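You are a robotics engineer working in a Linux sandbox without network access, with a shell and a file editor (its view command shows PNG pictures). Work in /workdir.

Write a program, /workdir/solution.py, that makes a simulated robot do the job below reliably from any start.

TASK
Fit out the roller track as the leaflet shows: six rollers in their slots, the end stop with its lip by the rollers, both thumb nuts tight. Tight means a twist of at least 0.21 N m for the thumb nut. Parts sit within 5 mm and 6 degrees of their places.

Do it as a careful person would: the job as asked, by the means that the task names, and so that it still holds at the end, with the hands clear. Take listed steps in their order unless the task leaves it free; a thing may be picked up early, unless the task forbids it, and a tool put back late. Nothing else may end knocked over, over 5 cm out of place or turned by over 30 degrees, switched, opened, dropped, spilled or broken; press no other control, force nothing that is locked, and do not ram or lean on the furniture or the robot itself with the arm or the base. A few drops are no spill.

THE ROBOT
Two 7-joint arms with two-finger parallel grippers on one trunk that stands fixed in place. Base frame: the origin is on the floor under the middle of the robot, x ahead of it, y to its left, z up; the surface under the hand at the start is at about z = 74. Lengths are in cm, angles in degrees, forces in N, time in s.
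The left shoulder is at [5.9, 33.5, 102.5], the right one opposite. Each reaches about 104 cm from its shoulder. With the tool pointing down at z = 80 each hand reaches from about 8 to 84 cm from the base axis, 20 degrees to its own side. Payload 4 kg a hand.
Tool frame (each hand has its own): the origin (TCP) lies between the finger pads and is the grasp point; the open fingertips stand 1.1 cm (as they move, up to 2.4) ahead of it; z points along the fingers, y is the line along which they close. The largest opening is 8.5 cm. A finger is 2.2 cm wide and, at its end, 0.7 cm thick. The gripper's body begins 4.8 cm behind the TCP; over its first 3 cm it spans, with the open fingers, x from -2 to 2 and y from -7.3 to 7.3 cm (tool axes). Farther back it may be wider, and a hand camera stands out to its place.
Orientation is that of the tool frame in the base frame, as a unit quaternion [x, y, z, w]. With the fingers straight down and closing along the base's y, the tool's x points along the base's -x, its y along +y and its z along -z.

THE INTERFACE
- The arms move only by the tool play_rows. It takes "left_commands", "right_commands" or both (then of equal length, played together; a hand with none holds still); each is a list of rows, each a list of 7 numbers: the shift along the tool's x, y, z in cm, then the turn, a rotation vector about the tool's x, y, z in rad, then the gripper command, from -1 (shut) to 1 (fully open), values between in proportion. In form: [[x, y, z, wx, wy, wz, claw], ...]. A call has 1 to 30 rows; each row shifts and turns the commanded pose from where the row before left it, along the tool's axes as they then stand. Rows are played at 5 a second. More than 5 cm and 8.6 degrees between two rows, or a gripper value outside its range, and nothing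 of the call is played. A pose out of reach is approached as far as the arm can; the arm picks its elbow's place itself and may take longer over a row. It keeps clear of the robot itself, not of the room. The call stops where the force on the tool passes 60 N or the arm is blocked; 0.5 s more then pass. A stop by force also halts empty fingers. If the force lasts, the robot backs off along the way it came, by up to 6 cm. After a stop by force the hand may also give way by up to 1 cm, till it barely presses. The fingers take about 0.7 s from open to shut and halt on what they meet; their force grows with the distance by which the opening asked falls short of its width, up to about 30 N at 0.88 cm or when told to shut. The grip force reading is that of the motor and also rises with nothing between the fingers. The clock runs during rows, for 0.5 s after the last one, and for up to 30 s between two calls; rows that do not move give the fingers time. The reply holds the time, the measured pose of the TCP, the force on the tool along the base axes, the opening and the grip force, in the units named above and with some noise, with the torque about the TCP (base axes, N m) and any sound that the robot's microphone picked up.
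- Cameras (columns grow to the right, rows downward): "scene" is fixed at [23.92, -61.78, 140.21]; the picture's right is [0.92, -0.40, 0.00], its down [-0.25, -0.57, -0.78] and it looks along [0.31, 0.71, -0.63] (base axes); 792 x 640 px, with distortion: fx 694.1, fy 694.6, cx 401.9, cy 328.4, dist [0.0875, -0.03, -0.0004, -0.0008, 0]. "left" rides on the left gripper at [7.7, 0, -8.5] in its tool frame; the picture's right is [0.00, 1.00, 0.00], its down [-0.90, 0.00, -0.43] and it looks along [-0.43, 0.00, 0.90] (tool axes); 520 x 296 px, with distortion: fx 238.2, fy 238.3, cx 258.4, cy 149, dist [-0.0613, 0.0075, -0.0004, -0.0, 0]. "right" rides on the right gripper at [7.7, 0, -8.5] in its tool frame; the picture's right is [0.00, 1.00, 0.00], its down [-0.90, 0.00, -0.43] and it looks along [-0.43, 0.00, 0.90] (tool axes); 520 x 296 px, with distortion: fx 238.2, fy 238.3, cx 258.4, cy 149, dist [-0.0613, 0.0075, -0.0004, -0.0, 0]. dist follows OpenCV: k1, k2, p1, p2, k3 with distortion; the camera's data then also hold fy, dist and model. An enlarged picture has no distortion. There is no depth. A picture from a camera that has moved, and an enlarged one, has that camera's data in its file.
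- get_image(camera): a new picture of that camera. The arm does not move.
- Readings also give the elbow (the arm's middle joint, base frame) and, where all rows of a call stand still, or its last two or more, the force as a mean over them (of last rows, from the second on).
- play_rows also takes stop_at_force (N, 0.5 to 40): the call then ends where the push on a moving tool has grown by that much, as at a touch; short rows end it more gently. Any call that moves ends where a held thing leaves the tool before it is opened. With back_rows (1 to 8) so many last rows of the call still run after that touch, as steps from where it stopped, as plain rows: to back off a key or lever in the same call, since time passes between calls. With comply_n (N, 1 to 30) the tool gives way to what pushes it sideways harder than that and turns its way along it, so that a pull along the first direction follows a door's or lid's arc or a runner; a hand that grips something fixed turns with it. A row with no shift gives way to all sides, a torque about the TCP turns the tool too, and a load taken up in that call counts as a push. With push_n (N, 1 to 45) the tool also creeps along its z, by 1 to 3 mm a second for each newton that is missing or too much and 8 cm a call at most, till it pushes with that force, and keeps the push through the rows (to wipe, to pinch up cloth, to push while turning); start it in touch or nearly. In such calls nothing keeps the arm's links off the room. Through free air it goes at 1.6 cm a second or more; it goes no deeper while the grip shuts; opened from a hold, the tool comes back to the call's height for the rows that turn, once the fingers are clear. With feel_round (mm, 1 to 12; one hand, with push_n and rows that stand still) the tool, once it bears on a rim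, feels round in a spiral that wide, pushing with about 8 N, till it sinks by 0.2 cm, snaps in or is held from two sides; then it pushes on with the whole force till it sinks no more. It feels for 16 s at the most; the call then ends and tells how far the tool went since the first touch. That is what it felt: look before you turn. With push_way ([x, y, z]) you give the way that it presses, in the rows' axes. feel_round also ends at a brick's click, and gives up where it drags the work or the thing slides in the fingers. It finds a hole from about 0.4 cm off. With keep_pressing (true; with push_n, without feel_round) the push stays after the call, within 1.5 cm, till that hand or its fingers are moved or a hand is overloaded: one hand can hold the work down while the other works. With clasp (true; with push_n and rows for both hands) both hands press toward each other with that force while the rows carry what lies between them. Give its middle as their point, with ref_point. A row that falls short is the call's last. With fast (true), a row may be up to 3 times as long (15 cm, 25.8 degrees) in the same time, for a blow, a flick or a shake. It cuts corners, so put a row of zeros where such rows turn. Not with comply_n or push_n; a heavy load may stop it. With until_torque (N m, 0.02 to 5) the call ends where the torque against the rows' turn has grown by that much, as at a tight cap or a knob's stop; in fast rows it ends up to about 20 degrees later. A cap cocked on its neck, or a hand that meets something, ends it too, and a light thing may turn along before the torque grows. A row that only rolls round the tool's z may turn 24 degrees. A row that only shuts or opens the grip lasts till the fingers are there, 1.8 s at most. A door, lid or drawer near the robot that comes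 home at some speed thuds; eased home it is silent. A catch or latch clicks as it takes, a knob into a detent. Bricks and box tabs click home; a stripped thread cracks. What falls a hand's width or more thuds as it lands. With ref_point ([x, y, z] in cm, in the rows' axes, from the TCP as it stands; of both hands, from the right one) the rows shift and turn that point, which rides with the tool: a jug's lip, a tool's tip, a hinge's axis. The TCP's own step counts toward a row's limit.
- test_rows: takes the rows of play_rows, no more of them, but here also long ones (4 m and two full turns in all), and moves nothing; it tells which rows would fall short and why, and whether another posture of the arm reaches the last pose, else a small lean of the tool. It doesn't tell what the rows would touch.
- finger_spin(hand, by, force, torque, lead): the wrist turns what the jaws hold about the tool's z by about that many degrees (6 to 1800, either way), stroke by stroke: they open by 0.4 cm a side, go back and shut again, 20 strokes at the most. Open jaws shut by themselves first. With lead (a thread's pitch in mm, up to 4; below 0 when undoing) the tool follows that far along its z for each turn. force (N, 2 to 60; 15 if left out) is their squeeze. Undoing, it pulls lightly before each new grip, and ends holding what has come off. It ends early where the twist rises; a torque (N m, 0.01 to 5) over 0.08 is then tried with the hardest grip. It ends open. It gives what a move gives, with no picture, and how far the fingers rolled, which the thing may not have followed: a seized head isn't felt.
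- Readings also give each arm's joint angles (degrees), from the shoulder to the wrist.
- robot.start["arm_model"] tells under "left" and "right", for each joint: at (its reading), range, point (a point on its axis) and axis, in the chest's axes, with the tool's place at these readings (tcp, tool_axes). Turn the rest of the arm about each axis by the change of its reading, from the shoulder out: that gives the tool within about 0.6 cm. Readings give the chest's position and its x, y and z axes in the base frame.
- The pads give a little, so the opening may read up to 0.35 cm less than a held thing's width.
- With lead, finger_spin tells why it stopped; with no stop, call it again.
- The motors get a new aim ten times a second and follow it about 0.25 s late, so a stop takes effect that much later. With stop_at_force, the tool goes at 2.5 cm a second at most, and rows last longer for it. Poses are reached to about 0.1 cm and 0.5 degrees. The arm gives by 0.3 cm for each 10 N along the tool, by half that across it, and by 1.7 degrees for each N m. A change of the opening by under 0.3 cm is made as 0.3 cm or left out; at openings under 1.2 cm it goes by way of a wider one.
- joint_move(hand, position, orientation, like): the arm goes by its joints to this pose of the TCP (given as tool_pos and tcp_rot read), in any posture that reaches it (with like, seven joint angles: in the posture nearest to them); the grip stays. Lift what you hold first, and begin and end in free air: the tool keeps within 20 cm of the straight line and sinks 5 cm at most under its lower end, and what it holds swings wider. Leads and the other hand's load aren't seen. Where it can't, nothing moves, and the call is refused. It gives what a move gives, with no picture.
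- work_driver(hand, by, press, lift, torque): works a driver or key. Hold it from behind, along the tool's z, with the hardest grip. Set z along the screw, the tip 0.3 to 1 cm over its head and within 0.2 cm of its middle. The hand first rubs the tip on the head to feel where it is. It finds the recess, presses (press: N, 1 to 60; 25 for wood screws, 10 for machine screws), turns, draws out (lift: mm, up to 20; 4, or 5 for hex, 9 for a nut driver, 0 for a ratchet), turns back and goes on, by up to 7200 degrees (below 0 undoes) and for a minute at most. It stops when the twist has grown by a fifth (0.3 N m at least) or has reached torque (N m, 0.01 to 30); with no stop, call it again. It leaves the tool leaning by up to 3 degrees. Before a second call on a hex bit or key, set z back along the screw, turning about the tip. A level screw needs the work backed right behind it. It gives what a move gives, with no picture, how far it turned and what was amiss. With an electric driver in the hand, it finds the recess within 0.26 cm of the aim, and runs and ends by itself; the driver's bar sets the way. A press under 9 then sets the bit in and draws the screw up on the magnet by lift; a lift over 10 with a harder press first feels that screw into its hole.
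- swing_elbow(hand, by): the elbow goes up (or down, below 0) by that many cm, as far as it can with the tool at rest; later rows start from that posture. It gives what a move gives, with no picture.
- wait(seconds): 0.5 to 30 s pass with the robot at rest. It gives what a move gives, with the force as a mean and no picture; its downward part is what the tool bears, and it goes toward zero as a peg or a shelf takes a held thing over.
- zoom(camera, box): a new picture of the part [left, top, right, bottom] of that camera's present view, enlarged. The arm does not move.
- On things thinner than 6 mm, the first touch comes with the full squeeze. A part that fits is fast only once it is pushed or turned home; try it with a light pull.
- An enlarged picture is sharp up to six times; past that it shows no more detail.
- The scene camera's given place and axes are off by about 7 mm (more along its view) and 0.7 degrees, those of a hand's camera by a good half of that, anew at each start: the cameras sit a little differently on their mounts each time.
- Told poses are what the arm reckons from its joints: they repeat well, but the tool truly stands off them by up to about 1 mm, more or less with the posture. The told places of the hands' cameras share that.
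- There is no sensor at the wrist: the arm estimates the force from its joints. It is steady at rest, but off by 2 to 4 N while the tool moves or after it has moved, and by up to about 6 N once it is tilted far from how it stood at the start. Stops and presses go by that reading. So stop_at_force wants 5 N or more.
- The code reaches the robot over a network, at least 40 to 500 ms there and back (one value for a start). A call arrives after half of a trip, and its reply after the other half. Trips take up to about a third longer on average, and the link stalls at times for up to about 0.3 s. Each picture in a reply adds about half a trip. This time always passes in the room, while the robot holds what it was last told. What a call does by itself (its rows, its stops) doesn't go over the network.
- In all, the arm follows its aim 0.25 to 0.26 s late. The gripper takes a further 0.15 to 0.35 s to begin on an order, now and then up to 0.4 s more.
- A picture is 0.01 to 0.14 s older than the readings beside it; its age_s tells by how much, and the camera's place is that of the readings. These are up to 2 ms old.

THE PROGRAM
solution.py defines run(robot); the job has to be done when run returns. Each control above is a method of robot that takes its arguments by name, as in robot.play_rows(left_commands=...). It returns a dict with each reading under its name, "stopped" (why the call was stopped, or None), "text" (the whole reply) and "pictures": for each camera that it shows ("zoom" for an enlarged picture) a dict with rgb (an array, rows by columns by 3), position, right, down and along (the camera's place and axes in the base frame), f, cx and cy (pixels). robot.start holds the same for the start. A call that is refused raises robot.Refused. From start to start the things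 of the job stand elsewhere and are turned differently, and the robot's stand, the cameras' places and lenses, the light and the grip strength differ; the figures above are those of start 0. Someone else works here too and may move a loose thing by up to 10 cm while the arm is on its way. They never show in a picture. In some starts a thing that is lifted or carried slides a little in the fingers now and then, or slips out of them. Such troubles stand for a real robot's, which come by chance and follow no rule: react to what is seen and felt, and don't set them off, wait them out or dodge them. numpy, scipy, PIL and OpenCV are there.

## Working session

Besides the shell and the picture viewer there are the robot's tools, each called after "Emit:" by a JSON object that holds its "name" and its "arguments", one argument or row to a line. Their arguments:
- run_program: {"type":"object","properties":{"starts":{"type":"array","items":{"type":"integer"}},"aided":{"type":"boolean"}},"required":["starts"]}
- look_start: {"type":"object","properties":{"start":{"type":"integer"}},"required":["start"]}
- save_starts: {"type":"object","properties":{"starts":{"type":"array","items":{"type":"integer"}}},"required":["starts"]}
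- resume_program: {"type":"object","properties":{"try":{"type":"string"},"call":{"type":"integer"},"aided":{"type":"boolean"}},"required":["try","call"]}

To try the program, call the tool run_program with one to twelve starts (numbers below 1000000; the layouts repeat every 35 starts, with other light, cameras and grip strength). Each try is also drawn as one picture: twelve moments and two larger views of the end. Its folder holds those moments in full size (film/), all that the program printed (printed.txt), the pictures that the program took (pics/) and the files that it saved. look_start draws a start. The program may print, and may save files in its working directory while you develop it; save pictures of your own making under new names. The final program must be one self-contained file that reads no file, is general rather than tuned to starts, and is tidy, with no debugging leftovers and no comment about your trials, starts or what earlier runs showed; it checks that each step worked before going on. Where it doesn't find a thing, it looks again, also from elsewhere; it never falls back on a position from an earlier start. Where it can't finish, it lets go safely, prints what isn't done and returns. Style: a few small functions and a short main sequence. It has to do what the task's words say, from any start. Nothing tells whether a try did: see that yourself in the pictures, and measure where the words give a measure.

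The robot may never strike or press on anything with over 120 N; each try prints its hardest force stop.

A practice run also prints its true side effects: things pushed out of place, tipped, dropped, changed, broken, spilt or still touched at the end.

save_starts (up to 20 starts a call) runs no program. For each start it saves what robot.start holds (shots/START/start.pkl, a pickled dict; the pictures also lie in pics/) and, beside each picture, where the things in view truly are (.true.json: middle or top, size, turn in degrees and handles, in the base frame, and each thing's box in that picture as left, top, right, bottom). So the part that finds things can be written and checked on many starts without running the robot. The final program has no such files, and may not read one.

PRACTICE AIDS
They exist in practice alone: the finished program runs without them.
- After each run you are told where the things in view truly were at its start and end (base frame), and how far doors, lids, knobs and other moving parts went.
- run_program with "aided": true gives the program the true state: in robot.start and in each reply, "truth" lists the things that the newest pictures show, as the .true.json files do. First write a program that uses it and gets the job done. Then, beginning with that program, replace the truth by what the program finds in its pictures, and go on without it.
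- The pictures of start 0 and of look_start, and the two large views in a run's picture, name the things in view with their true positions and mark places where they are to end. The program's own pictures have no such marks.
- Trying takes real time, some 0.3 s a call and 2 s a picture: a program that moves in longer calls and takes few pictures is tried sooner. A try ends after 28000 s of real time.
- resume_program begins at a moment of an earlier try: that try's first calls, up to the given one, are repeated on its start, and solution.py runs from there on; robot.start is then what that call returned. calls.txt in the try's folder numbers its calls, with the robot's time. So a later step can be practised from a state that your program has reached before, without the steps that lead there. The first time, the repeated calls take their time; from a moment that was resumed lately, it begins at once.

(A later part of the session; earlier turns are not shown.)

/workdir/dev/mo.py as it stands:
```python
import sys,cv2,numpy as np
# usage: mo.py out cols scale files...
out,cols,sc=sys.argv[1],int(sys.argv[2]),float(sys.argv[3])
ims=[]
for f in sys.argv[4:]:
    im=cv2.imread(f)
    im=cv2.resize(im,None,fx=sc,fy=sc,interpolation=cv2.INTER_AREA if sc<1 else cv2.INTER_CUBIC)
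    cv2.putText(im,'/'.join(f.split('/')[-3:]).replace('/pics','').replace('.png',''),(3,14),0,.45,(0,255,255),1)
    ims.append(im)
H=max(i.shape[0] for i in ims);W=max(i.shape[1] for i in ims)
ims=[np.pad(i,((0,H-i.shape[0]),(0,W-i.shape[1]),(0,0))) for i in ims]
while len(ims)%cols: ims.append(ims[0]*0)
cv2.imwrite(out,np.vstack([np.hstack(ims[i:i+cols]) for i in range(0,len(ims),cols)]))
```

Emit:
{"name": "run_program", "arguments": {
  "starts": [300,301,302,303,304,305,306,307,308,309,310,311],
  "aided": false
}}

```text
start 300: the program ran to its end; ended at 1032 s after 306 calls; force stops 0; side effects: none; picture: runs/043_start300/film.png
truly, at the start (base frame, cm): steel roller middle [58.4, -31.6, 76.3], turned 99.0 degrees; steel roller middle [58.1, 34.0, 76.3], turned 98.0 degrees; steel roller middle [59.4, -37.7, 76.3], turned 99.0 degrees; rubber roller middle [58.9, 27.9, 76.3], turned 98.0 degrees; steel roller middle [59.7, 21.7, 76.3], turned 98.0 degrees; rubber roller middle [57.4, -25.4, 76.3], turned 99.0 degrees; end stop middle [78.3, 13.7, 76.5], turned 1.0 degrees; thumb nut middle [79.4, -2.0, 74.8], turned -110.0 degrees; thumb nut middle [62.8, -7.4, 74.8], turned -48.0 degrees; roller board middle [58.9, 27.9, 74.6], turned -82.0 degrees; roller board middle [58.4, -31.6, 74.6], turned -81.0 degrees; tape hub middle [60.3, -50.6, 76.4], turned 90.0 degrees
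truly, at the end (base frame, cm): steel roller middle [65.0, 3.0, 78.0], turned 90.0 degrees; steel roller middle [65.2, 8.0, 78.0], turned 90.0 degrees; steel roller middle [65.0, -7.0, 78.0], turned 90.0 degrees; rubber roller middle [65.1, -12.0, 78.0], turned 90.0 degrees; steel roller middle [65.0, 13.0, 78.0], turned 90.0 degrees; rubber roller middle [65.0, -2.0, 78.0], turned 90.0 degrees; end stop middle [65.0, -18.9, 81.5], turned -90.0 degrees; thumb nut middle [57.4, -18.8, 80.2], turned -156.0 degrees; thumb nut middle [72.6, -18.8, 80.2], turned -101.0 degrees; address label middle [59.5, 52.5, 81.5], turned -90.0 degrees; teal mailer right inner wall middle [42.3, 59.2, 74.1], turned to 0.0 degrees (shut 90.0, open 0.0); teal mailer right wall top middle [42.3, 62.4, 74.1], turned to 0.0 degrees (shut 90.0, open 0.0); tape hub middle [60.3, -50.6, 76.4], turned 90.0 degrees; roller board middle [58.4, -31.6, 74.6], turned -81.0 degrees; teal mailer right outer wall middle [42.3, 65.7, 74.1], turned to -0.0 degrees (shut 90.0, open 0.0); label feeder middle [63.6, 52.5, 77.7], turned -90.0 degrees
truly, parts that move: teal mailer right inner wall turns from 90 (shut) to 0 (open) degrees: 0 at the start, 0 to 0 on the way, 0 at the end; teal mailer right wall top turns from 90 (shut) to 0 (open) degrees: 0 at the start, 0 to 0 on the way, 0 at the end; teal mailer right outer wall turns from 90 (shut) to 0 (open) degrees: -0 at the start, -0 to -0 on the way, -0 at the end; teal mailer right back ear turns from 90 (shut) to 0 (open) degrees: 0 at the start, 0 to 0 on the way, 0 at the end; teal mailer right front ear turns from 90 (shut) to 0 (open) degrees: -0 at the start, -0 to -0 on the way, -0 at the end
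Looking again for the nut step: the part is not where it was

start 301: the program ran to its end; ended at 948 s after 276 calls; force stops 0; side effects: none; picture: runs/043_start301/film.png
truly, at the start (base frame, cm): steel roller middle [49.8, -33.2, 76.3], turned 99.0 degrees; steel roller middle [56.8, 35.5, 76.3], turned 95.0 degrees; steel roller middle [50.8, -39.4, 76.3], turned 99.0 degrees; rubber roller middle [57.3, 29.3, 76.3], turned 95.0 degrees; steel roller middle [57.8, 23.1, 76.3], turned 95.0 degrees; rubber roller middle [48.8, -27.1, 76.3], turned 99.0 degrees; end stop middle [74.4, 5.2, 76.5], turned -3.0 degrees; thumb nut middle [57.1, -6.8, 74.8], turned 96.0 degrees; thumb nut middle [73.2, -14.1, 74.8], turned -125.0 degrees; roller board middle [49.8, -33.2, 74.6], turned -81.0 degrees; tape hub middle [55.3, -50.6, 76.4], turned 90.0 degrees; roller board middle [57.3, 29.3, 74.6], turned -85.0 degrees; hub board middle [60.0, -56.0, 74.6], turned -90.0 degrees; tape hub middle [64.7, -56.0, 76.4], turned 90.0 degrees
truly, at the end (base frame, cm): steel roller middle [60.0, 3.0, 78.0], turned 90.0 degrees; steel roller middle [60.1, 8.1, 78.0], turned 90.0 degrees; steel roller middle [60.1, -7.0, 78.0], turned 90.0 degrees; rubber roller middle [60.0, -11.9, 78.0], turned 90.0 degrees; steel roller middle [60.0, 13.0, 78.0], turned 90.0 degrees; rubber roller middle [60.1, -2.0, 78.0], turned 90.0 degrees; end stop middle [60.0, -18.7, 81.5], turned -90.0 degrees; thumb nut middle [67.6, -18.8, 80.2], turned 62.0 degrees; thumb nut middle [52.4, -18.8, 80.2], turned 165.0 degrees; address label middle [54.5, 52.5, 81.5], turned -90.0 degrees; roller board middle [49.8, -33.2, 74.6], turned -81.0 degrees; tape hub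 middle [55.3, -50.6, 76.4], turned 90.0 degrees; label feeder middle [58.6, 52.5, 77.7], turned -90.0 degrees; roller board middle [57.3, 29.3, 74.6], turned -85.0 degrees; tape hub middle [55.3, -61.4, 76.4], turned 90.0 degrees; hub board middle [60.0, -56.0, 74.6], turned -90.0 degrees
truly, parts that move: teal mailer right inner wall turns from 90 (shut) to 0 (open) degrees: 0 at the start, 0 to 0 on the way, 0 at the end; teal mailer right lid wing turns from 90 (shut) to 0 (open) degrees: 0 at the start, 0 to 0 on the way, 0 at the end; teal mailer right back ear turns from 90 (shut) to 0 (open) degrees: 0 at the start, 0 to 0 on the way, 0 at the end
Looking again for the nut step: the part is not where it was

start 302: the program ran to its end; ended at 963 s after 283 calls; force stops 0; side effects: none; picture: runs/043_start302/film.png
truly, at the start (base frame, cm): steel roller middle [61.5, -18.2, 76.3], turned 95.0 degrees; steel roller middle [64.7, 51.8, 76.3], turned 124.0 degrees; steel roller middle [62.0, -24.4, 76.3], turned 95.0 degrees; rubber roller middle [68.1, 46.7, 76.3], turned 124.0 degrees; steel roller middle [71.6, 41.5, 76.3], turned 124.0 degrees; rubber roller middle [61.0, -12.0, 76.3], turned 95.0 degrees; end stop middle [75.0, 24.0, 76.5], turned 0.0 degrees; thumb nut middle [62.4, 6.2, 74.8], turned 2.0 degrees; thumb nut middle [72.5, 5.1, 74.8], turned -130.0 degrees; roller board middle [61.5, -18.2, 74.6], turned -85.0 degrees; tape hub middle [55.3, -35.6, 76.4], turned 90.0 degrees; hub board middle [60.0, -41.0, 74.6], turned -90.0 degrees; tape hub middle [64.7, -41.0, 76.4], turned 90.0 degrees; tape hub middle [55.3, -46.4, 76.4], turned 90.0 degrees; roller board middle [68.1, 46.7, 74.6], turned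 -56.0 degrees
truly, at the end (base frame, cm): steel roller middle [60.0, 18.0, 78.0], turned 90.0 degrees; steel roller middle [60.0, 28.0, 78.0], turned 90.0 degrees; steel roller middle [60.0, 8.0, 78.0], turned 90.0 degrees; rubber roller middle [60.1, 13.0, 78.0], turned 90.0 degrees; steel roller middle [60.0, 23.0, 78.0], turned 90.0 degrees; rubber roller middle [60.0, 3.0, 78.0], turned 90.0 degrees; end stop middle [60.0, -3.8, 81.5], turned -90.0 degrees; thumb nut middle [67.6, -3.8, 80.2], turned -40.0 degrees; thumb nut middle [52.4, -3.8, 80.2], turned -65.0 degrees; tape hub middle [55.3, -46.4, 76.4], turned 90.0 degrees; tape hub middle [55.3, -35.6, 76.4], turned 90.0 degrees; hub board middle [60.0, -41.0, 74.6], turned -90.0 degrees; address label middle [54.5, 67.5, 81.5], turned -90.0 degrees; tape hub middle [64.7, -41.0, 76.4], turned 90.0 degrees; triple tape dispenser middle [61.5, -62.0, 78.6], turned -90.0 degrees; roller board middle [68.1, 46.7, 74.6], turned -56.0 degrees
truly, parts that move: teal mailer right inner wall turns from 90 (shut) to 0 (open) degrees: 0 at the start, 0 to 0 on the way, 0 at the end; teal mailer right wall top turns from 90 (shut) to 0 (open) degrees: 0 at the start, 0 to 0 on the way, 0 at the end; teal mailer right lid wing turns from 90 (shut) to 0 (open) degrees: 0 at the start, 0 to 0 on the way, 0 at the end
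Looking again for the stop step: the part is not where it was

start 303: the program ran to its end; ended at 981 s after 265 calls; force stops 0; side effects: none; picture: runs/043_start303/film.png
truly, at the start (base frame, cm): steel roller middle [61.2, -25.4, 76.3], turned 99.0 degrees; steel roller middle [54.0, 41.4, 76.3], turned 98.0 degrees; steel roller middle [62.2, -31.5, 76.3], turned 99.0 degrees; rubber roller middle [54.8, 35.3, 76.3], turned 98.0 degrees; steel roller middle [55.7, 29.1, 76.3], turned 98.0 degrees; rubber roller middle [60.2, -19.2, 76.3], turned 99.0 degrees; end stop middle [75.4, 24.9, 76.5], turned 31.0 degrees; thumb nut middle [80.8, 5.4, 74.8], turned -88.0 degrees; thumb nut middle [78.7, -25.1, 74.8], turned -7.0 degrees; roller board middle [61.2, -25.4, 74.6], turned -81.0 degrees; roller board middle [54.8, 35.3, 74.6], turned -82.0 degrees
truly, at the end (base frame, cm): steel roller middle [65.0, 8.0, 78.0], turned 90.0 degrees; steel roller middle [65.0, 13.0, 78.0], turned 90.0 degrees; steel roller middle [65.0, -2.0, 78.0], turned 90.0 degrees; rubber roller middle [65.0, 3.0, 78.0], turned 90.0 degrees; steel roller middle [65.1, 18.0, 78.0], turned 90.0 degrees; rubber roller middle [65.1, -7.0, 78.0], turned 90.0 degrees; end stop middle [65.1, -13.9, 81.5], turned -90.0 degrees; thumb nut middle [57.4, -13.8, 80.2], turned -115.0 degrees; thumb nut middle [72.6, -13.8, 80.2], turned -18.0 degrees; roller board middle [54.8, 35.2, 74.6], turned -82.0 degrees; address label middle [59.6, 57.5, 81.5], turned -90.0 degrees; tape hub middle [60.3, -45.6, 76.4], turned 90.0 degrees; teal mailer right inner wall middle [42.3, 64.2, 74.1], turned to 0.0 degrees (shut 90.0, open 0.0); tape hub middle [60.3,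 -56.4, 76.4], turned 90.0 degrees; teal mailer right wall top middle [42.3, 67.4, 74.1], turned to 0.0 degrees (shut 90.0, open 0.0); label feeder middle [63.6, 57.5, 77.7], turned -90.0 degrees
truly, parts that move: teal mailer right inner wall turns from 90 (shut) to 0 (open) degrees: 0 at the start, 0 to 0 on the way, 0 at the end; teal mailer right wall top turns from 90 (shut) to 0 (open) degrees: 0 at the start, 0 to 0 on the way, 0 at the end; teal mailer right back ear turns from 90 (shut) to 0 (open) degrees: 0 at the start, 0 to 0 on the way, 0 at the end; teal mailer right outer wall turns from 90 (shut) to 0 (open) degrees: -0 at the start, -0 to -0 on the way, -0 at the end

start 304: the program ran to its end; ended at 1033 s after 315 calls; force stops 0; side effects: none; picture: runs/043_start304/film.png
truly, at the start (base frame, cm): steel roller middle [77.0, -24.8, 76.3], turned 97.0 degrees; steel roller middle [62.3, 46.1, 76.3], turned 122.0 degrees; steel roller middle [77.7, -30.9, 76.3], turned 97.0 degrees; rubber roller middle [65.6, 40.8, 76.3], turned 122.0 degrees; steel roller middle [68.9, 35.6, 76.3], turned 122.0 degrees; rubber roller middle [76.3, -18.6, 76.3], turned 97.0 degrees; end stop middle [84.7, 19.8, 76.5], turned -1.0 degrees; thumb nut middle [71.7, 14.0, 74.8], turned 104.0 degrees; thumb nut middle [69.7, 7.9, 74.8], turned -134.0 degrees; tape hub middle [65.3, -40.6, 76.4], turned 90.0 degrees; roller board middle [65.6, 40.8, 74.6], turned -58.0 degrees; roller board middle [77.0, -24.8, 74.6], turned -83.0 degrees; hub board middle [70.0, -46.0, 74.6], turned -90.0 degrees; tape hub middle [65.3, -51.4, 76.4], turned 90.0 degrees; tape hub middle [74.7, -46.0, 76.4], turned 90.0 degrees; address label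 middle [64.5, 62.5, 81.5], turned -90.0 degrees
truly, at the end (base frame, cm): steel roller middle [70.1, 13.0, 78.0], turned 90.0 degrees; steel roller middle [70.0, 18.0, 78.0], turned 90.0 degrees; steel roller middle [70.0, 3.0, 78.0], turned 90.0 degrees; rubber roller middle [70.1, 8.0, 78.0], turned 90.0 degrees; steel roller middle [70.1, 23.1, 78.0], turned 90.0 degrees; rubber roller middle [70.0, -2.0, 78.0], turned 90.0 degrees; end stop middle [69.9, -8.9, 81.5], turned -90.0 degrees; thumb nut middle [77.6, -8.8, 80.2], turned 35.0 degrees; thumb nut middle [62.4, -8.8, 80.2], turned -173.0 degrees; tape hub middle [65.3, -40.6, 76.4], turned 90.0 degrees; tape hub middle [65.3, -51.4, 76.4], turned 90.0 degrees; roller board middle [65.6, 40.9, 74.6], turned -58.0 degrees; address label middle [64.5, 62.5, 81.5], turned -90.0 degrees; hub board middle [70.0, -46.0, 74.6], turned -90.0 degrees; label feeder middle [68.6, 62.5, 77.7], turned -90.0 degrees; tape hub middle [74.7, -46.0, 76.4], turned 90.0 degrees
truly, parts that move: teal mailer right inner wall turns from 90 (shut) to 0 (open) degrees: 0 at the start, 0 to 0 on the way, 0 at the end; teal mailer right wall top turns from 90 (shut) to 0 (open) degrees: 0 at the start, 0 to 0 on the way, 0 at the end

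start 305: the program ran to its end; ended at 864 s after 232 calls; force stops 0; side effects: none; picture: runs/043_start305/film.png
truly, at the start (base frame, cm): steel roller middle [49.5, -27.0, 76.3], turned 56.0 degrees; steel roller middle [52.8, 41.1, 76.3], turned 96.0 degrees; steel roller middle [46.0, -32.2, 76.3], turned 56.0 degrees; rubber roller middle [53.4, 34.9, 76.3], turned 96.0 degrees; steel roller middle [54.1, 28.8, 76.3], turned 96.0 degrees; rubber roller middle [52.9, -21.8, 76.3], turned 56.0 degrees; end stop middle [74.0, 13.3, 76.5], turned -10.0 degrees; thumb nut middle [74.9, -18.3, 74.8], turned -108.0 degrees; thumb nut middle [72.2, -5.3, 74.8], turned -33.0 degrees; roller board middle [49.5, -27.0, 74.6], turned -124.0 degrees; roller board middle [53.4, 34.9, 74.6], turned -84.0 degrees; tape hub middle [55.3, -45.6, 76.4], turned 90.0 degrees; hub board middle [60.0, -51.0, 74.6], turned -90.0 degrees; tape hub middle [64.7, -51.0, 76.4], turned 90.0 degrees; tape hub middle [55.3, -56.4, 76.4], turned 90.0 degrees; address label middle [54.5, 57.5, 81.5], turned -90.0 degrees
truly, at the end (base frame, cm): steel roller middle [60.1, -2.0, 78.0], turned 90.0 degrees; steel roller middle [60.0, 13.0, 78.0], turned 90.0 degrees; steel roller middle [59.9, 8.0, 78.0], turned 90.0 degrees; rubber roller middle [60.0, 3.0, 78.0], turned 90.0 degrees; steel roller middle [60.0, 18.0, 78.0], turned 90.0 degrees; rubber roller middle [60.0, -7.0, 78.0], turned 90.0 degrees; end stop middle [60.1, -13.8, 81.5], turned -90.0 degrees; thumb nut middle [52.4, -13.8, 80.2], turned -73.0 degrees; address label middle [54.5, 57.5, 81.5], turned -90.0 degrees; tape hub middle [55.3, -45.6, 76.4], turned 90.0 degrees; roller board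 middle [53.4, 34.9, 74.6], turned -84.0 degrees; roller board middle [49.5, -27.0, 74.6], turned -124.0 degrees; tape hub middle [55.3, -56.4, 76.4], turned 90.0 degrees; teal mailer right inner wall middle [37.3, 64.2, 74.1], turned to 0.0 degrees (shut 90.0, open 0.0); label feeder middle [58.6, 57.5, 77.7], turned -90.0 degrees; hub board middle [60.0, -51.0, 74.6], turned -90.0 degrees
truly, parts that move: teal mailer right inner wall turns from 90 (shut) to 0 (open) degrees: 0 at the start, 0 to 0 on the way, 0 at the end; teal mailer right wall top turns from 90 (shut) to 0 (open) degrees: 0 at the start, 0 to 0 on the way, 0 at the end; teal mailer right outer wall turns from 90 (shut) to 0 (open) degrees: -0 at the start, -0 to -0 on the way, -0 at the end; teal mailer right back ear turns from 90 (shut) to 0 (open) degrees: 0 at the start, 0 to 0 on the way, 0 at the end

start 306: the program ran to its end; ended at 1319 s after 390 calls; force stops 0; side effects: none; picture: runs/043_start306/film.png
truly, at the start (base frame, cm): steel roller middle [56.2, -25.7, 76.3], turned 97.0 degrees; steel roller middle [63.3, 47.4, 76.3], turned 101.0 degrees; steel roller middle [56.9, -31.9, 76.3], turned 97.0 degrees; rubber roller middle [64.5, 41.3, 76.3], turned 101.0 degrees; steel roller middle [65.7, 35.2, 76.3], turned 101.0 degrees; rubber roller middle [55.4, -19.6, 76.3], turned 97.0 degrees; end stop middle [75.2, 18.9, 76.5], turned 7.0 degrees; thumb nut middle [60.4, 9.1, 74.8], turned -131.0 degrees; thumb nut middle [73.6, -8.2, 74.8], turned 5.0 degrees; roller board middle [56.2, -25.7, 74.6], turned -83.0 degrees; tape hub middle [55.3, -40.6, 76.4], turned 90.0 degrees
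truly, at the end (base frame, cm): steel roller middle [60.1, 13.1, 78.0], turned 90.0 degrees; steel roller middle [60.1, 18.0, 78.0], turned 90.0 degrees; steel roller middle [60.0, 3.1, 78.0], turned 90.0 degrees; rubber roller middle [60.1, -1.9, 78.0], turned 90.0 degrees; steel roller middle [60.1, 23.0, 78.0], turned 90.0 degrees; rubber roller middle [60.0, 8.1, 78.0], turned 90.0 degrees; end stop middle [60.0, -8.8, 81.5], turned -90.0 degrees; thumb nut middle [52.4, -8.8, 80.2], turned 105.0 degrees; thumb nut middle [67.6, -8.8, 80.2], turned -157.0 degrees; tape hub middle [55.3, -40.6, 76.4], turned 90.0 degrees; tape hub middle [55.3, -51.4, 76.4], turned 90.0 degrees; address label middle [54.5, 62.5, 81.5], turned -90.0 degrees; hub board middle [60.0, -46.0, 74.6], turned -90.0 degrees; roller board middle [56.2, -25.8, 74.6], turned -83.0 degrees; tape hub middle [64.7, -46.0, 76.4], turned 90.0 degrees; label feeder middle [58.6, 62.5, 77.7], turned -90.0 degrees
truly, parts that move: teal mailer right inner wall turns from 90 (shut) to 0 (open) degrees: 0 at the start, 0 to 0 on the way, 0 at the end; teal mailer right back ear turns from 90 (shut) to 0 (open) degrees: 0 at the start, 0 to 0 on the way, 0 at the end
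Looking again for the steel step: the hand was stopped on its way
Looking again for the stop step: the hand was stopped on its way

start 307: the program ran to its end; ended at 1011 s after 295 calls; force stops 0; side effects: none; picture: runs/043_start307/film.png
truly, at the start (base frame, cm): steel roller middle [61.5, -17.8, 76.3], turned 66.0 degrees; steel roller middle [56.5, 50.7, 76.3], turned 99.0 degrees; steel roller middle [59.0, -23.5, 76.3], turned 66.0 degrees; rubber roller middle [57.5, 44.6, 76.3], turned 99.0 degrees; steel roller middle [58.5, 38.5, 76.3], turned 99.0 degrees; rubber roller middle [63.9, -12.2, 76.3], turned 66.0 degrees; end stop middle [72.1, 32.7, 76.5], turned -2.0 degrees; thumb nut middle [58.1, 5.4, 74.8], turned -177.0 degrees; thumb nut middle [59.8, 13.5, 74.8], turned -57.0 degrees; roller board middle [61.5, -17.8, 74.6], turned -114.0 degrees; roller board middle [57.5, 44.6, 74.6], turned -81.0 degrees; tape hub middle [55.3, -35.6, 76.4], turned 90.0 degrees; hub board middle [60.0, -41.0, 74.6], turned -90.0 degrees; tape hub middle [64.7, -41.0, 76.4], turned 90.0 degrees
truly, at the end (base frame, cm): steel roller middle [59.9, 18.0, 78.0], turned 90.0 degrees; steel roller middle [60.0, 23.0, 78.0], turned 90.0 degrees; steel roller middle [60.0, 8.1, 78.0], turned 90.0 degrees; rubber roller middle [60.0, 13.0, 78.0], turned 90.0 degrees; steel roller middle [60.0, 28.0, 78.0], turned 90.0 degrees; rubber roller middle [60.0, 3.0, 78.0], turned 90.0 degrees; end stop middle [59.9, -3.8, 81.5], turned -90.0 degrees; thumb nut middle [67.6, -3.8, 80.2], turned 139.0 degrees; thumb nut middle [52.4, -3.8, 80.2], turned -165.0 degrees; tape hub middle [55.3, -46.4, 76.4], turned 90.0 degrees; tape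 hub middle [55.3, -35.6, 76.4], turned 90.0 degrees; roller board middle [57.5, 44.7, 74.6], turned -81.0 degrees; hub board middle [60.0, -41.0, 74.6], turned -90.0 degrees; address label middle [54.5, 67.5, 81.5], turned -90.0 degrees; tape hub middle [64.7, -41.0, 76.4], turned 90.0 degrees; triple tape dispenser middle [61.5, -62.0, 78.6], turned -90.0 degrees
truly, parts that move: teal mailer right inner wall turns from 90 (shut) to 0 (open) degrees: 0 at the start, 0 to 0 on the way, 0 at the end; teal mailer right lid wing turns from 90 (shut) to 0 (open) degrees: 0 at the start, 0 to 0 on the way, 0 at the end; teal mailer right wall top turns from 90 (shut) to 0 (open) degrees: 0 at the start, 0 to 0 on the way, 0 at the end
Looking again for the nut step: the part is not where it was

start 308: the program ran to its end; ended at 896 s after 259 calls; force stops 0; side effects: none; picture: runs/043_start308/film.png
truly, at the start (base frame, cm): steel roller middle [73.7, -26.6, 76.3], turned 102.0 degrees; steel roller middle [66.5, 43.5, 76.3], turned 105.0 degrees; steel roller middle [75.0, -32.7, 76.3], turned 102.0 degrees; rubber roller middle [68.1, 37.5, 76.3], turned 105.0 degrees; steel roller middle [69.7, 31.5, 76.3], turned 105.0 degrees; rubber roller middle [72.4, -20.6, 76.3], turned 102.0 degrees; end stop middle [78.5, 15.1, 76.5], turned 3.0 degrees; thumb nut middle [81.7, -0.4, 74.8], turned -25.0 degrees; thumb nut middle [68.0, -4.0, 74.8], turned 40.0 degrees; tape hub middle [60.3, -45.6, 76.4], turned 90.0 degrees; roller board middle [68.1, 37.5, 74.6], turned -75.0 degrees; roller board middle [73.7, -26.6, 74.6], turned -78.0 degrees; hub board middle [65.0, -51.0, 74.6], turned -90.0 degrees; tape hub middle [69.7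, -51.0, 76.4], turned 90.0 degrees
truly, at the end (base frame, cm): steel roller middle [65.0, 8.0, 78.0], turned 90.0 degrees; steel roller middle [65.0, 13.0, 78.0], turned 90.0 degrees; steel roller middle [65.0, -2.0, 78.0], turned 90.0 degrees; rubber roller middle [65.0, 3.0, 78.0], turned 90.0 degrees; steel roller middle [65.0, 18.0, 78.0], turned 90.0 degrees; rubber roller middle [65.0, -7.0, 78.0], turned 90.0 degrees; end stop middle [65.0, -13.9, 81.5], turned -90.0 degrees; thumb nut middle [72.6, -13.8, 80.2], turned 11.0 degrees; address label middle [59.5, 57.5, 81.5], turned -90.0 degrees; tape hub middle [60.3, -45.6, 76.4], turned 90.0 degrees; teal mailer right inner wall middle [42.3, 64.2, 74.1], turned to 0.0 degrees (shut 90.0, open 0.0); tape hub middle [60.3, -56.4, 76.4], turned 90.0 degrees; teal mailer right wall top middle [42.3, 67.4, 74.1], turned to 0.0 degrees (shut 90.0, open 0.0); label feeder middle [63.6, 57.5, 77.7], turned -90.0 degrees; hub board middle [65.0, -51.0, 74.6], turned -90.0 degrees; teal mailer right outer wall middle [42.3, 70.7, 74.1], turned to -0.0 degrees (shut 90.0, open 0.0)
truly, parts that move: teal mailer right inner wall turns from 90 (shut) to 0 (open) degrees: 0 at the start, 0 to 0 on the way, 0 at the end; teal mailer right wall top turns from 90 (shut) to 0 (open) degrees: 0 at the start, 0 to 0 on the way, 0 at the end; teal mailer right outer wall turns from 90 (shut) to 0 (open) degrees: -0 at the start, -0 to -0 on the way, -0 at the end; teal mailer right front ear turns from 90 (shut) to 0 (open) degrees: -0 at the start, -0 to -0 on the way, -0 at the end; teal mailer right lid wing turns from 90 (shut) to 0 (open) degrees: 0 at the start, 0 to 0 on the way, 0 at the end; teal mailer right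 back ear turns from 90 (shut) to 0 (open) degrees: 0 at the start, 0 to 0 on the way, 0 at the end

start 309: the program ran to its end; ended at 830 s after 229 calls; force stops 0; side effects: none; picture: runs/043_start309/film.png
truly, at the start (base frame, cm): steel roller middle [53.9, -23.3, 76.3], turned 96.0 degrees; steel roller middle [47.6, 43.6, 76.3], turned 86.0 degrees; steel roller middle [54.6, -29.4, 76.3], turned 96.0 degrees; rubber roller middle [47.2, 37.4, 76.3], turned 86.0 degrees; steel roller middle [46.8, 31.3, 76.3], turned 86.0 degrees; rubber roller middle [53.2, -17.1, 76.3], turned 96.0 degrees; end stop middle [75.0, 18.6, 76.5], turned -177.0 degrees; thumb nut middle [77.5, -6.5, 74.8], turned -41.0 degrees; thumb nut middle [66.9, -21.1, 74.8], turned -100.0 degrees; roller board middle [53.9, -23.3, 74.6], turned -84.0 degrees; tape hub middle [55.3, -40.6, 76.4], turned 90.0 degrees; hub board middle [60.0, -46.0, 74.6], turned -90.0 degrees; tape hub middle [64.7, -46.0, 76.4], turned 90.0 degrees; tape hub middle [55.3, -51.4, 76.4], turned 90.0 degrees; roller board middle [47.2, 37.4, 74.6], turned -94.0 degrees
truly, at the end (base frame, cm): steel roller middle [60.0, 13.0, 78.0], turned 90.0 degrees; steel roller middle [60.0, 18.0, 78.0], turned 90.0 degrees; steel roller middle [60.0, 3.0, 78.0], turned 90.0 degrees; rubber roller middle [60.0, 8.0, 78.0], turned 90.0 degrees; steel roller middle [60.0, 23.0, 78.0], turned 90.0 degrees; rubber roller middle [60.0, -2.0, 78.0], turned 90.0 degrees; end stop middle [59.9, -8.8, 81.5], turned -90.0 degrees; thumb nut middle [52.4, -8.8, 80.2], turned 132.0 degrees; thumb nut middle [67.6, -8.8, 80.2], turned -128.0 degrees; roller board middle [47.2, 37.5,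 74.6], turned -94.0 degrees; tape hub middle [55.3, -40.6, 76.4], turned 90.0 degrees; tape hub middle [55.3, -51.4, 76.4], turned 90.0 degrees; address label middle [54.5, 62.5, 81.5], turned -90.0 degrees; hub board middle [60.0, -46.0, 74.6], turned -90.0 degrees; roller board middle [53.9, -23.3, 74.6], turned -83.0 degrees; tape hub middle [64.7, -46.0, 76.4], turned 90.0 degrees
truly, parts that move: teal mailer right inner wall turns from 90 (shut) to 0 (open) degrees: 0 at the start, 0 to 0 on the way, 0 at the end; teal mailer right wall top turns from 90 (shut) to 0 (open) degrees: 0 at the start, 0 to 0 on the way, 0 at the end

start 310: the program ran to its end; ended at 839 s after 256 calls; force stops 0; side effects: none; picture: runs/043_start310/film.png
truly, at the start (base frame, cm): steel roller middle [53.5, -23.0, 76.3], turned 98.0 degrees; steel roller middle [56.2, 46.2, 76.3], turned 106.0 degrees; steel roller middle [54.3, -29.1, 76.3], turned 98.0 degrees; rubber roller middle [57.9, 40.2, 76.3], turned 106.0 degrees; steel roller middle [59.6, 34.3, 76.3], turned 106.0 degrees; rubber roller middle [52.6, -16.8, 76.3], turned 98.0 degrees; end stop middle [73.7, 22.8, 76.5], turned 4.0 degrees; thumb nut middle [58.1, 8.0, 74.8], turned -43.0 degrees; thumb nut middle [74.4, -3.2, 74.8], turned -8.0 degrees; roller board middle [53.5, -23.0, 74.6], turned -82.0 degrees; roller board middle [57.9, 40.2, 74.6], turned -74.0 degrees; tape hub middle [55.3, -40.6, 76.4], turned 90.0 degrees
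truly, at the end (base frame, cm): steel roller middle [60.1, 13.0, 78.0], turned 90.0 degrees; steel roller middle [60.0, 18.0, 78.0], turned 90.0 degrees; steel roller middle [60.1, 3.0, 78.0], turned 90.0 degrees; rubber roller middle [60.0, 8.0, 78.0], turned 90.0 degrees; steel roller middle [59.9, 23.0, 78.0], turned 90.0 degrees; rubber roller middle [60.1, -2.0, 78.0], turned 90.0 degrees; end stop middle [60.0, -8.9, 81.5], turned -90.0 degrees; thumb nut middle [52.4, -8.8, 80.2], turned -49.0 degrees; tape hub middle [55.3, -40.6, 76.4], turned 90.0 degrees; tape hub middle [55.3, -51.4, 76.4], turned 90.0 degrees; address label middle [54.5, 62.5, 81.5], turned -90.0 degrees; roller board middle [57.9, 40.2, 74.6], turned -74.0 degrees; hub board middle [60.0, -46.0, 74.6], turned -90.0 degrees; roller board middle [53.5, -23.0, 74.6], turned -82.0 degrees; tape hub middle [64.7, -46.0, 76.4], turned 90.0 degrees; label feeder middle [58.6, 62.5, 77.7], turned -90.0 degrees
truly, parts that move: teal mailer right inner wall turns from 90 (shut) to 0 (open) degrees: 0 at the start, 0 to 0 on the way, 0 at the end; teal mailer right wall top turns from 90 (shut) to 0 (open) degrees: 0 at the start, 0 to 0 on the way, 0 at the end; teal mailer right outer wall turns from 90 (shut) to 0 (open) degrees: -0 at the start, -0 to -0 on the way, -0 at the end; teal mailer right lid wing turns from 90 (shut) to 0 (open) degrees: 0 at the start, 0 to 0 on the way, 0 at the end

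start 311: the program ran to its end; ended at 813 s after 242 calls; force stops 0; side effects: none; picture: runs/043_start311/film.png
truly, at the start (base frame, cm): steel roller middle [56.6, -27.9, 76.3], turned 90.0 degrees; steel roller middle [59.7, 42.7, 76.3], turned 85.0 degrees; steel roller middle [56.6, -34.1, 76.3], turned 90.0 degrees; rubber roller middle [59.2, 36.5, 76.3], turned 85.0 degrees; steel roller middle [58.7, 30.3, 76.3], turned 85.0 degrees; rubber roller middle [56.6, -21.7, 76.3], turned 90.0 degrees; end stop middle [80.5, 9.5, 76.5], turned -9.0 degrees; thumb nut middle [67.1, 6.9, 74.8], turned 103.0 degrees; thumb nut middle [71.9, -20.5, 74.8], turned 62.0 degrees; roller board middle [59.2, 36.5, 74.6], turned -95.0 degrees; roller board middle [56.6, -27.9, 74.6], turned -90.0 degrees
truly, at the end (base frame, cm): steel roller middle [64.9, 8.0, 78.0], turned 90.0 degrees; steel roller middle [65.1, 13.0, 78.0], turned 90.0 degrees; steel roller middle [64.9, -1.9, 78.0], turned 90.0 degrees; rubber roller middle [65.1, -7.0, 78.0], turned 90.0 degrees; steel roller middle [65.0, 18.0, 78.0], turned 90.0 degrees; rubber roller middle [64.9, 3.0, 78.0], turned 90.0 degrees; end stop middle [64.9, -13.7, 81.5], turned -90.0 degrees; thumb nut middle [72.6, -13.8, 80.2], turned 63.0 degrees; thumb nut middle [57.4, -13.8, 80.2], turned -12.0 degrees; address label middle [59.5, 57.5, 81.5], turned -90.0 degrees; tape hub middle [60.3, -45.6, 76.4], turned 90.0 degrees; roller board middle [59.2, 36.5, 74.6], turned -95.0 degrees; teal mailer right inner wall middle [42.3, 64.2, 74.1], turned to 0.0 degrees (shut 90.0, open 0.0); roller board middle [56.6, -27.9, 74.6], turned -90.0 degrees; tape hub middle [60.3, -56.4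, 76.4], turned 90.0 degrees; teal mailer right wall top middle [42.3, 67.4, 74.1], turned to 0.0 degrees (shut 90.0, open 0.0)
truly, parts that move: teal mailer right back ear turns from 90 (shut) to 0 (open) degrees: 0 at the start, 0 to 0 on the way, 0 at the end; teal mailer right inner wall turns from 90 (shut) to 0 (open) degrees: 0 at the start, 0 to 0 on the way, 0 at the end; teal mailer right wall top turns from 90 (shut) to 0 (open) degrees: 0 at the start, 0 to 0 on the way, 0 at the end
```

```bash
cd /workdir; for s in 305 308 310; do ls runs/043_start$s/pics/*.png | tail -1; cat runs/043_start$s/printed.txt; done; python3 dev/mo.py dev/a.png 3 1.0 $(for s in 305 308 310; do ls runs/043_start$s/pics/*.png | tail -1; done); ls runs/043_start306/ runs/043_start306/film; ls runs/043_start306/pics/*.png | xargs -n1 basename | tr '\n' ' '; grep -v "play_rows$\|get_image$" runs/043_start306/calls.txt | head -30
```

```text
runs/043_start305/pics/271_right.png
runs/043_start308/pics/299_right.png
runs/043_start310/pics/295_right.png
runs/043_start306/:
calls.txt
film
film.png
pics
printed.txt
solution.py

runs/043_start306/film:
00_0s.png
01_36s.png
02_108s.png
03_137s.png
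04_174s.png
05_280s.png
06_351s.png
07_484s.png
08_620s.png
09_857s.png
10_1217s.png
11_1319s.png
000_left.png 000_right.png 000_scene.png 005_left.png 009_left.png 012_left.png 014_left.png 017_left.png 019_left.png 025_right.png 027_right.png 030_right.png 033_right.png 035_right.png 041_left.png 043_left.png 054_left.png 056_left.png 059_left.png 061_left.png 064_left.png 069_right.png 071_right.png 073_right.png 076_right.png 078_right.png 084_left.png 087_left.png 091_left.png 093_left.png 097_left.png 100_left.png 103_left.png 106_left.png 110_left.png 112_left.png 119_left.png 122_left.png 127_right.png 129_right.png 134_right.png 136_right.png 139_right.png 142_right.png 146_right.png 148_right.png 152_right.png 154_right.png 161_right.png 164_right.png 167_right.png 170_right.png 174_right.png 176_right.png 183_right.png 186_right.png 191_left.png 193_left.png 197_left.png 199_left.png 206_left.png 209_left.png 212_left.png 214_left.png 224_left.png 226_left.png 229_left.png 231_left.png 233_left.png 237_right.png 240_right.png 242_right.png 244_right.png 246_right.png 251_left.png 253_left.png 257_left.png 259_left.png 264_left.png 267_left.png 271_right.png 273_right.png 278_right.png 280_right.png 286_right.png 289_right.png 292_right.png 294_right.png 312_right.png 318_left.png 320_left.png 325_left.png 327_left.png 333_left.png 340_left.png 342_left.png 344_left.png 346_left.png 348_left.png 352_right.png 354_right.png 356_right.png 359_right.png 361_right.png 364_right.png 366_right.png 371_right.png 373_right.png 380_right.png 388_left.png 390_left.png 392_left.png 394_left.png 396_left.png 400_right.png 402_right.png 405_right.png 407_right.png 409_right.png 412_right.png 414_right.png 418_right.png 420_right.png 423_right.png 438_right.png 260 681.2 s finger_spin
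262 744.0 s finger_spin
264 805.4 s finger_spin
266 818.9 s finger_spin
267 831.4 s finger_spin
268 843.4 s finger_spin
378 1154.7 s finger_spin
380 1211.1 s finger_spin
382 1267.2 s finger_spin
384 1285.6 s finger_spin
385 1298.2 s finger_spin
386 1310.1 s finger_spin
```

View /workdir/dev/a.png

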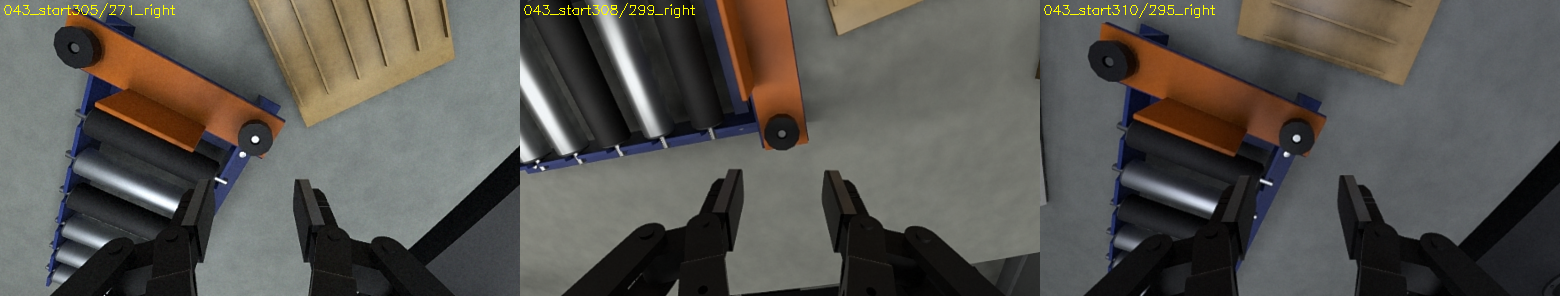

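View /workdir/runs/043_start306/film.png

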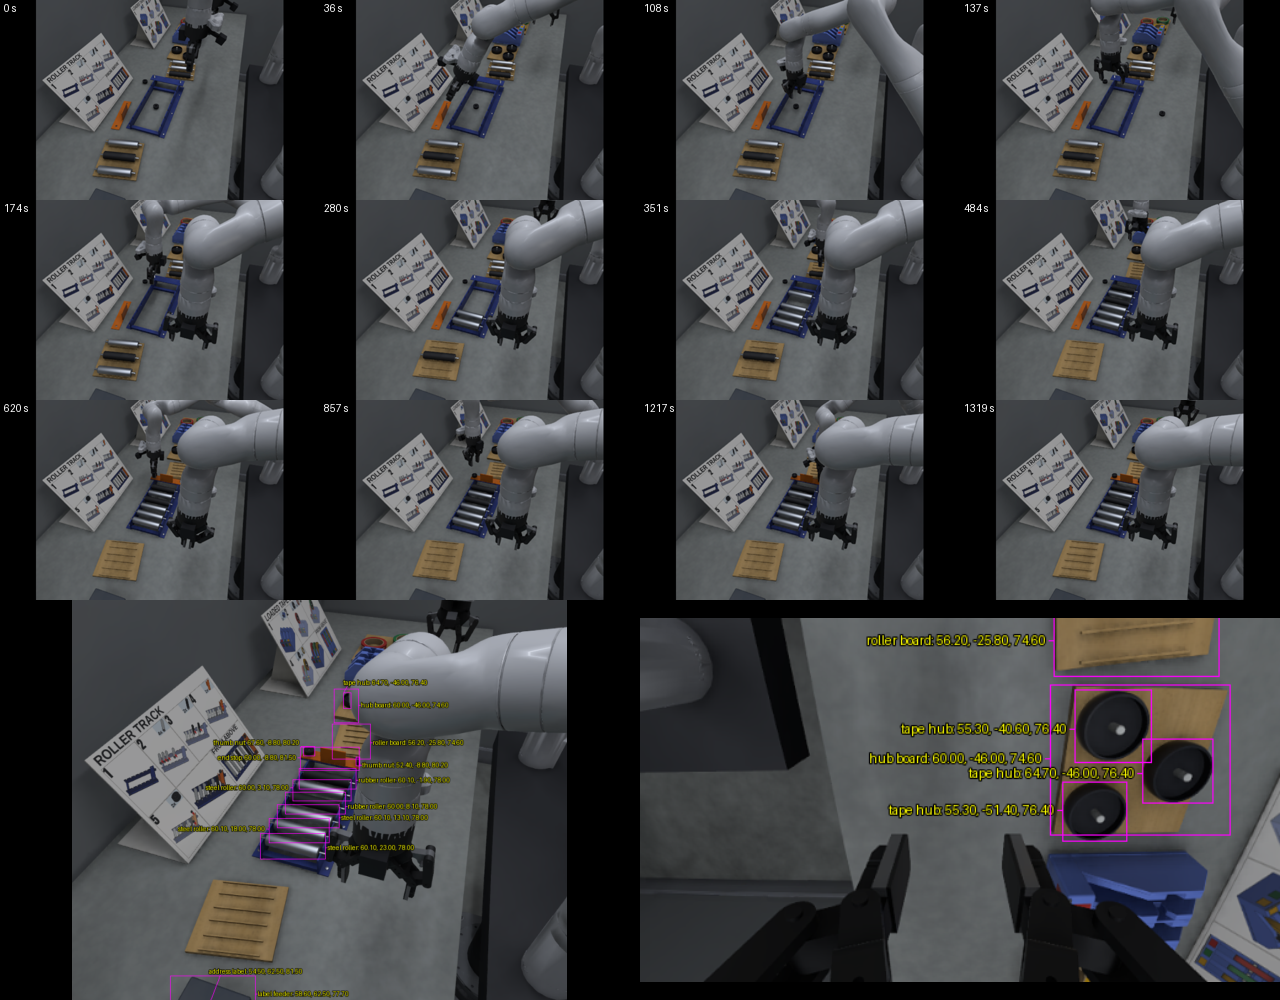

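```bash
cd /workdir; P=runs/043_start306/pics; python3 dev/mo.py dev/a.png 4 0.75 $P/041_left.png $P/043_left.png $P/054_left.png $P/056_left.png $P/212_left.png $P/214_left.png $P/224_left.png $P/251_left.png $P/318_left.png $P/320_left.png $P/325_left.png $P/327_left.png $P/333_left.png $P/364_right.png $P/371_right.png $P/380_right.png $P/412_right.png $P/418_right.png $P/423_right.png $P/438_right.png; for s in 300 301 302 307; do echo $s; ls runs/043_start$s/pics/*.png | xargs -n1 basename | sed 's/.png//' | tail -42 | tr '\n' ' '; echo; done
```

```text
300
188_left 194_left 197_left 201_left 203_left 207_left 210_left 215_left 218_left 223_right 225_right 229_right 231_right 234_right 238_right 241_right 243_right 247_right 250_right 256_right 274_right 277_right 279_right 285_left 287_left 289_left 291_left 293_left 297_right 299_right 301_right 304_right 306_right 309_right 311_right 315_right 317_right 322_right 326_right 329_right 331_right 348_right 
301
156_right 158_right 163_right 165_right 171_right 175_right 179_left 181_left 186_left 188_left 195_left 198_left 202_right 205_right 209_right 211_right 218_right 221_right 224_right 226_right 232_left 234_left 236_left 238_left 240_left 245_right 247_right 249_right 252_right 254_right 257_right 259_right 264_right 266_right 270_right 286_right 289_right 291_right 295_right 297_right 303_right 318_right 
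302
155_left 157_left 162_left 164_left 170_left 173_left 178_right 180_right 185_right 187_right 193_right 197_right 201_left 203_left 209_left 211_left 214_left 216_left 218_left 222_right 225_right 227_right 229_right 231_right 236_left 238_left 243_left 245_left 251_left 254_left 258_right 261_right 265_right 267_right 273_right 289_right 293_left 295_left 299_left 301_left 307_left 325_left 
307
179_left 182_left 186_left 188_left 191_left 195_left 199_right 201_right 206_right 208_right 214_right 218_right 222_left 225_left 229_left 231_left 235_left 239_left 243_right 245_right 250_right 252_right 256_right 272_right 276_left 278_left 282_left 284_left 287_left 289_left 291_left 295_right 297_right 299_right 301_right 303_right 308_left 310_left 314_left 316_left 322_left 337_left 
```

View /workdir/dev/a.png

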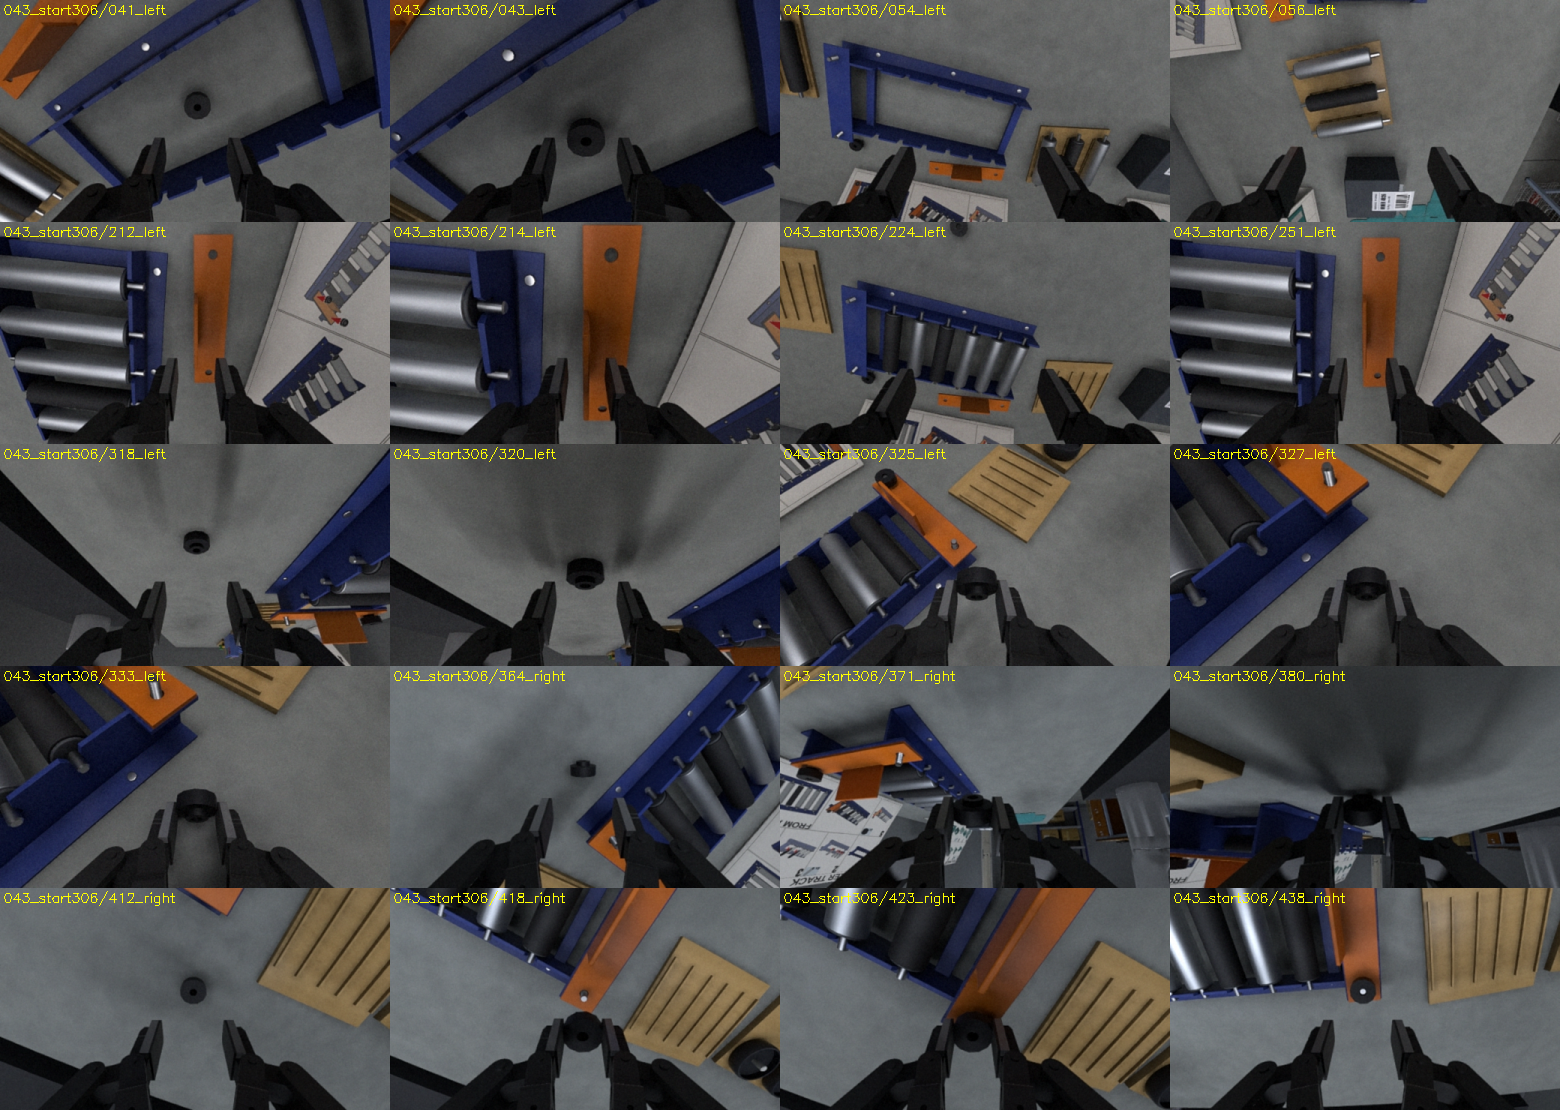

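```bash
cd /workdir; R=runs/043_start; python3 dev/mo.py dev/a.png 4 0.75 ${R}300/pics/{277_right,279_right,315_right,317_right}.png ${R}301/pics/{224_right,226_right,257_right,259_right}.png ${R}302/pics/{201_left,203_left,236_left,238_left}.png ${R}307/pics/{276_left,278_left,308_left,310_left}.png
```

```text
(no output)
```

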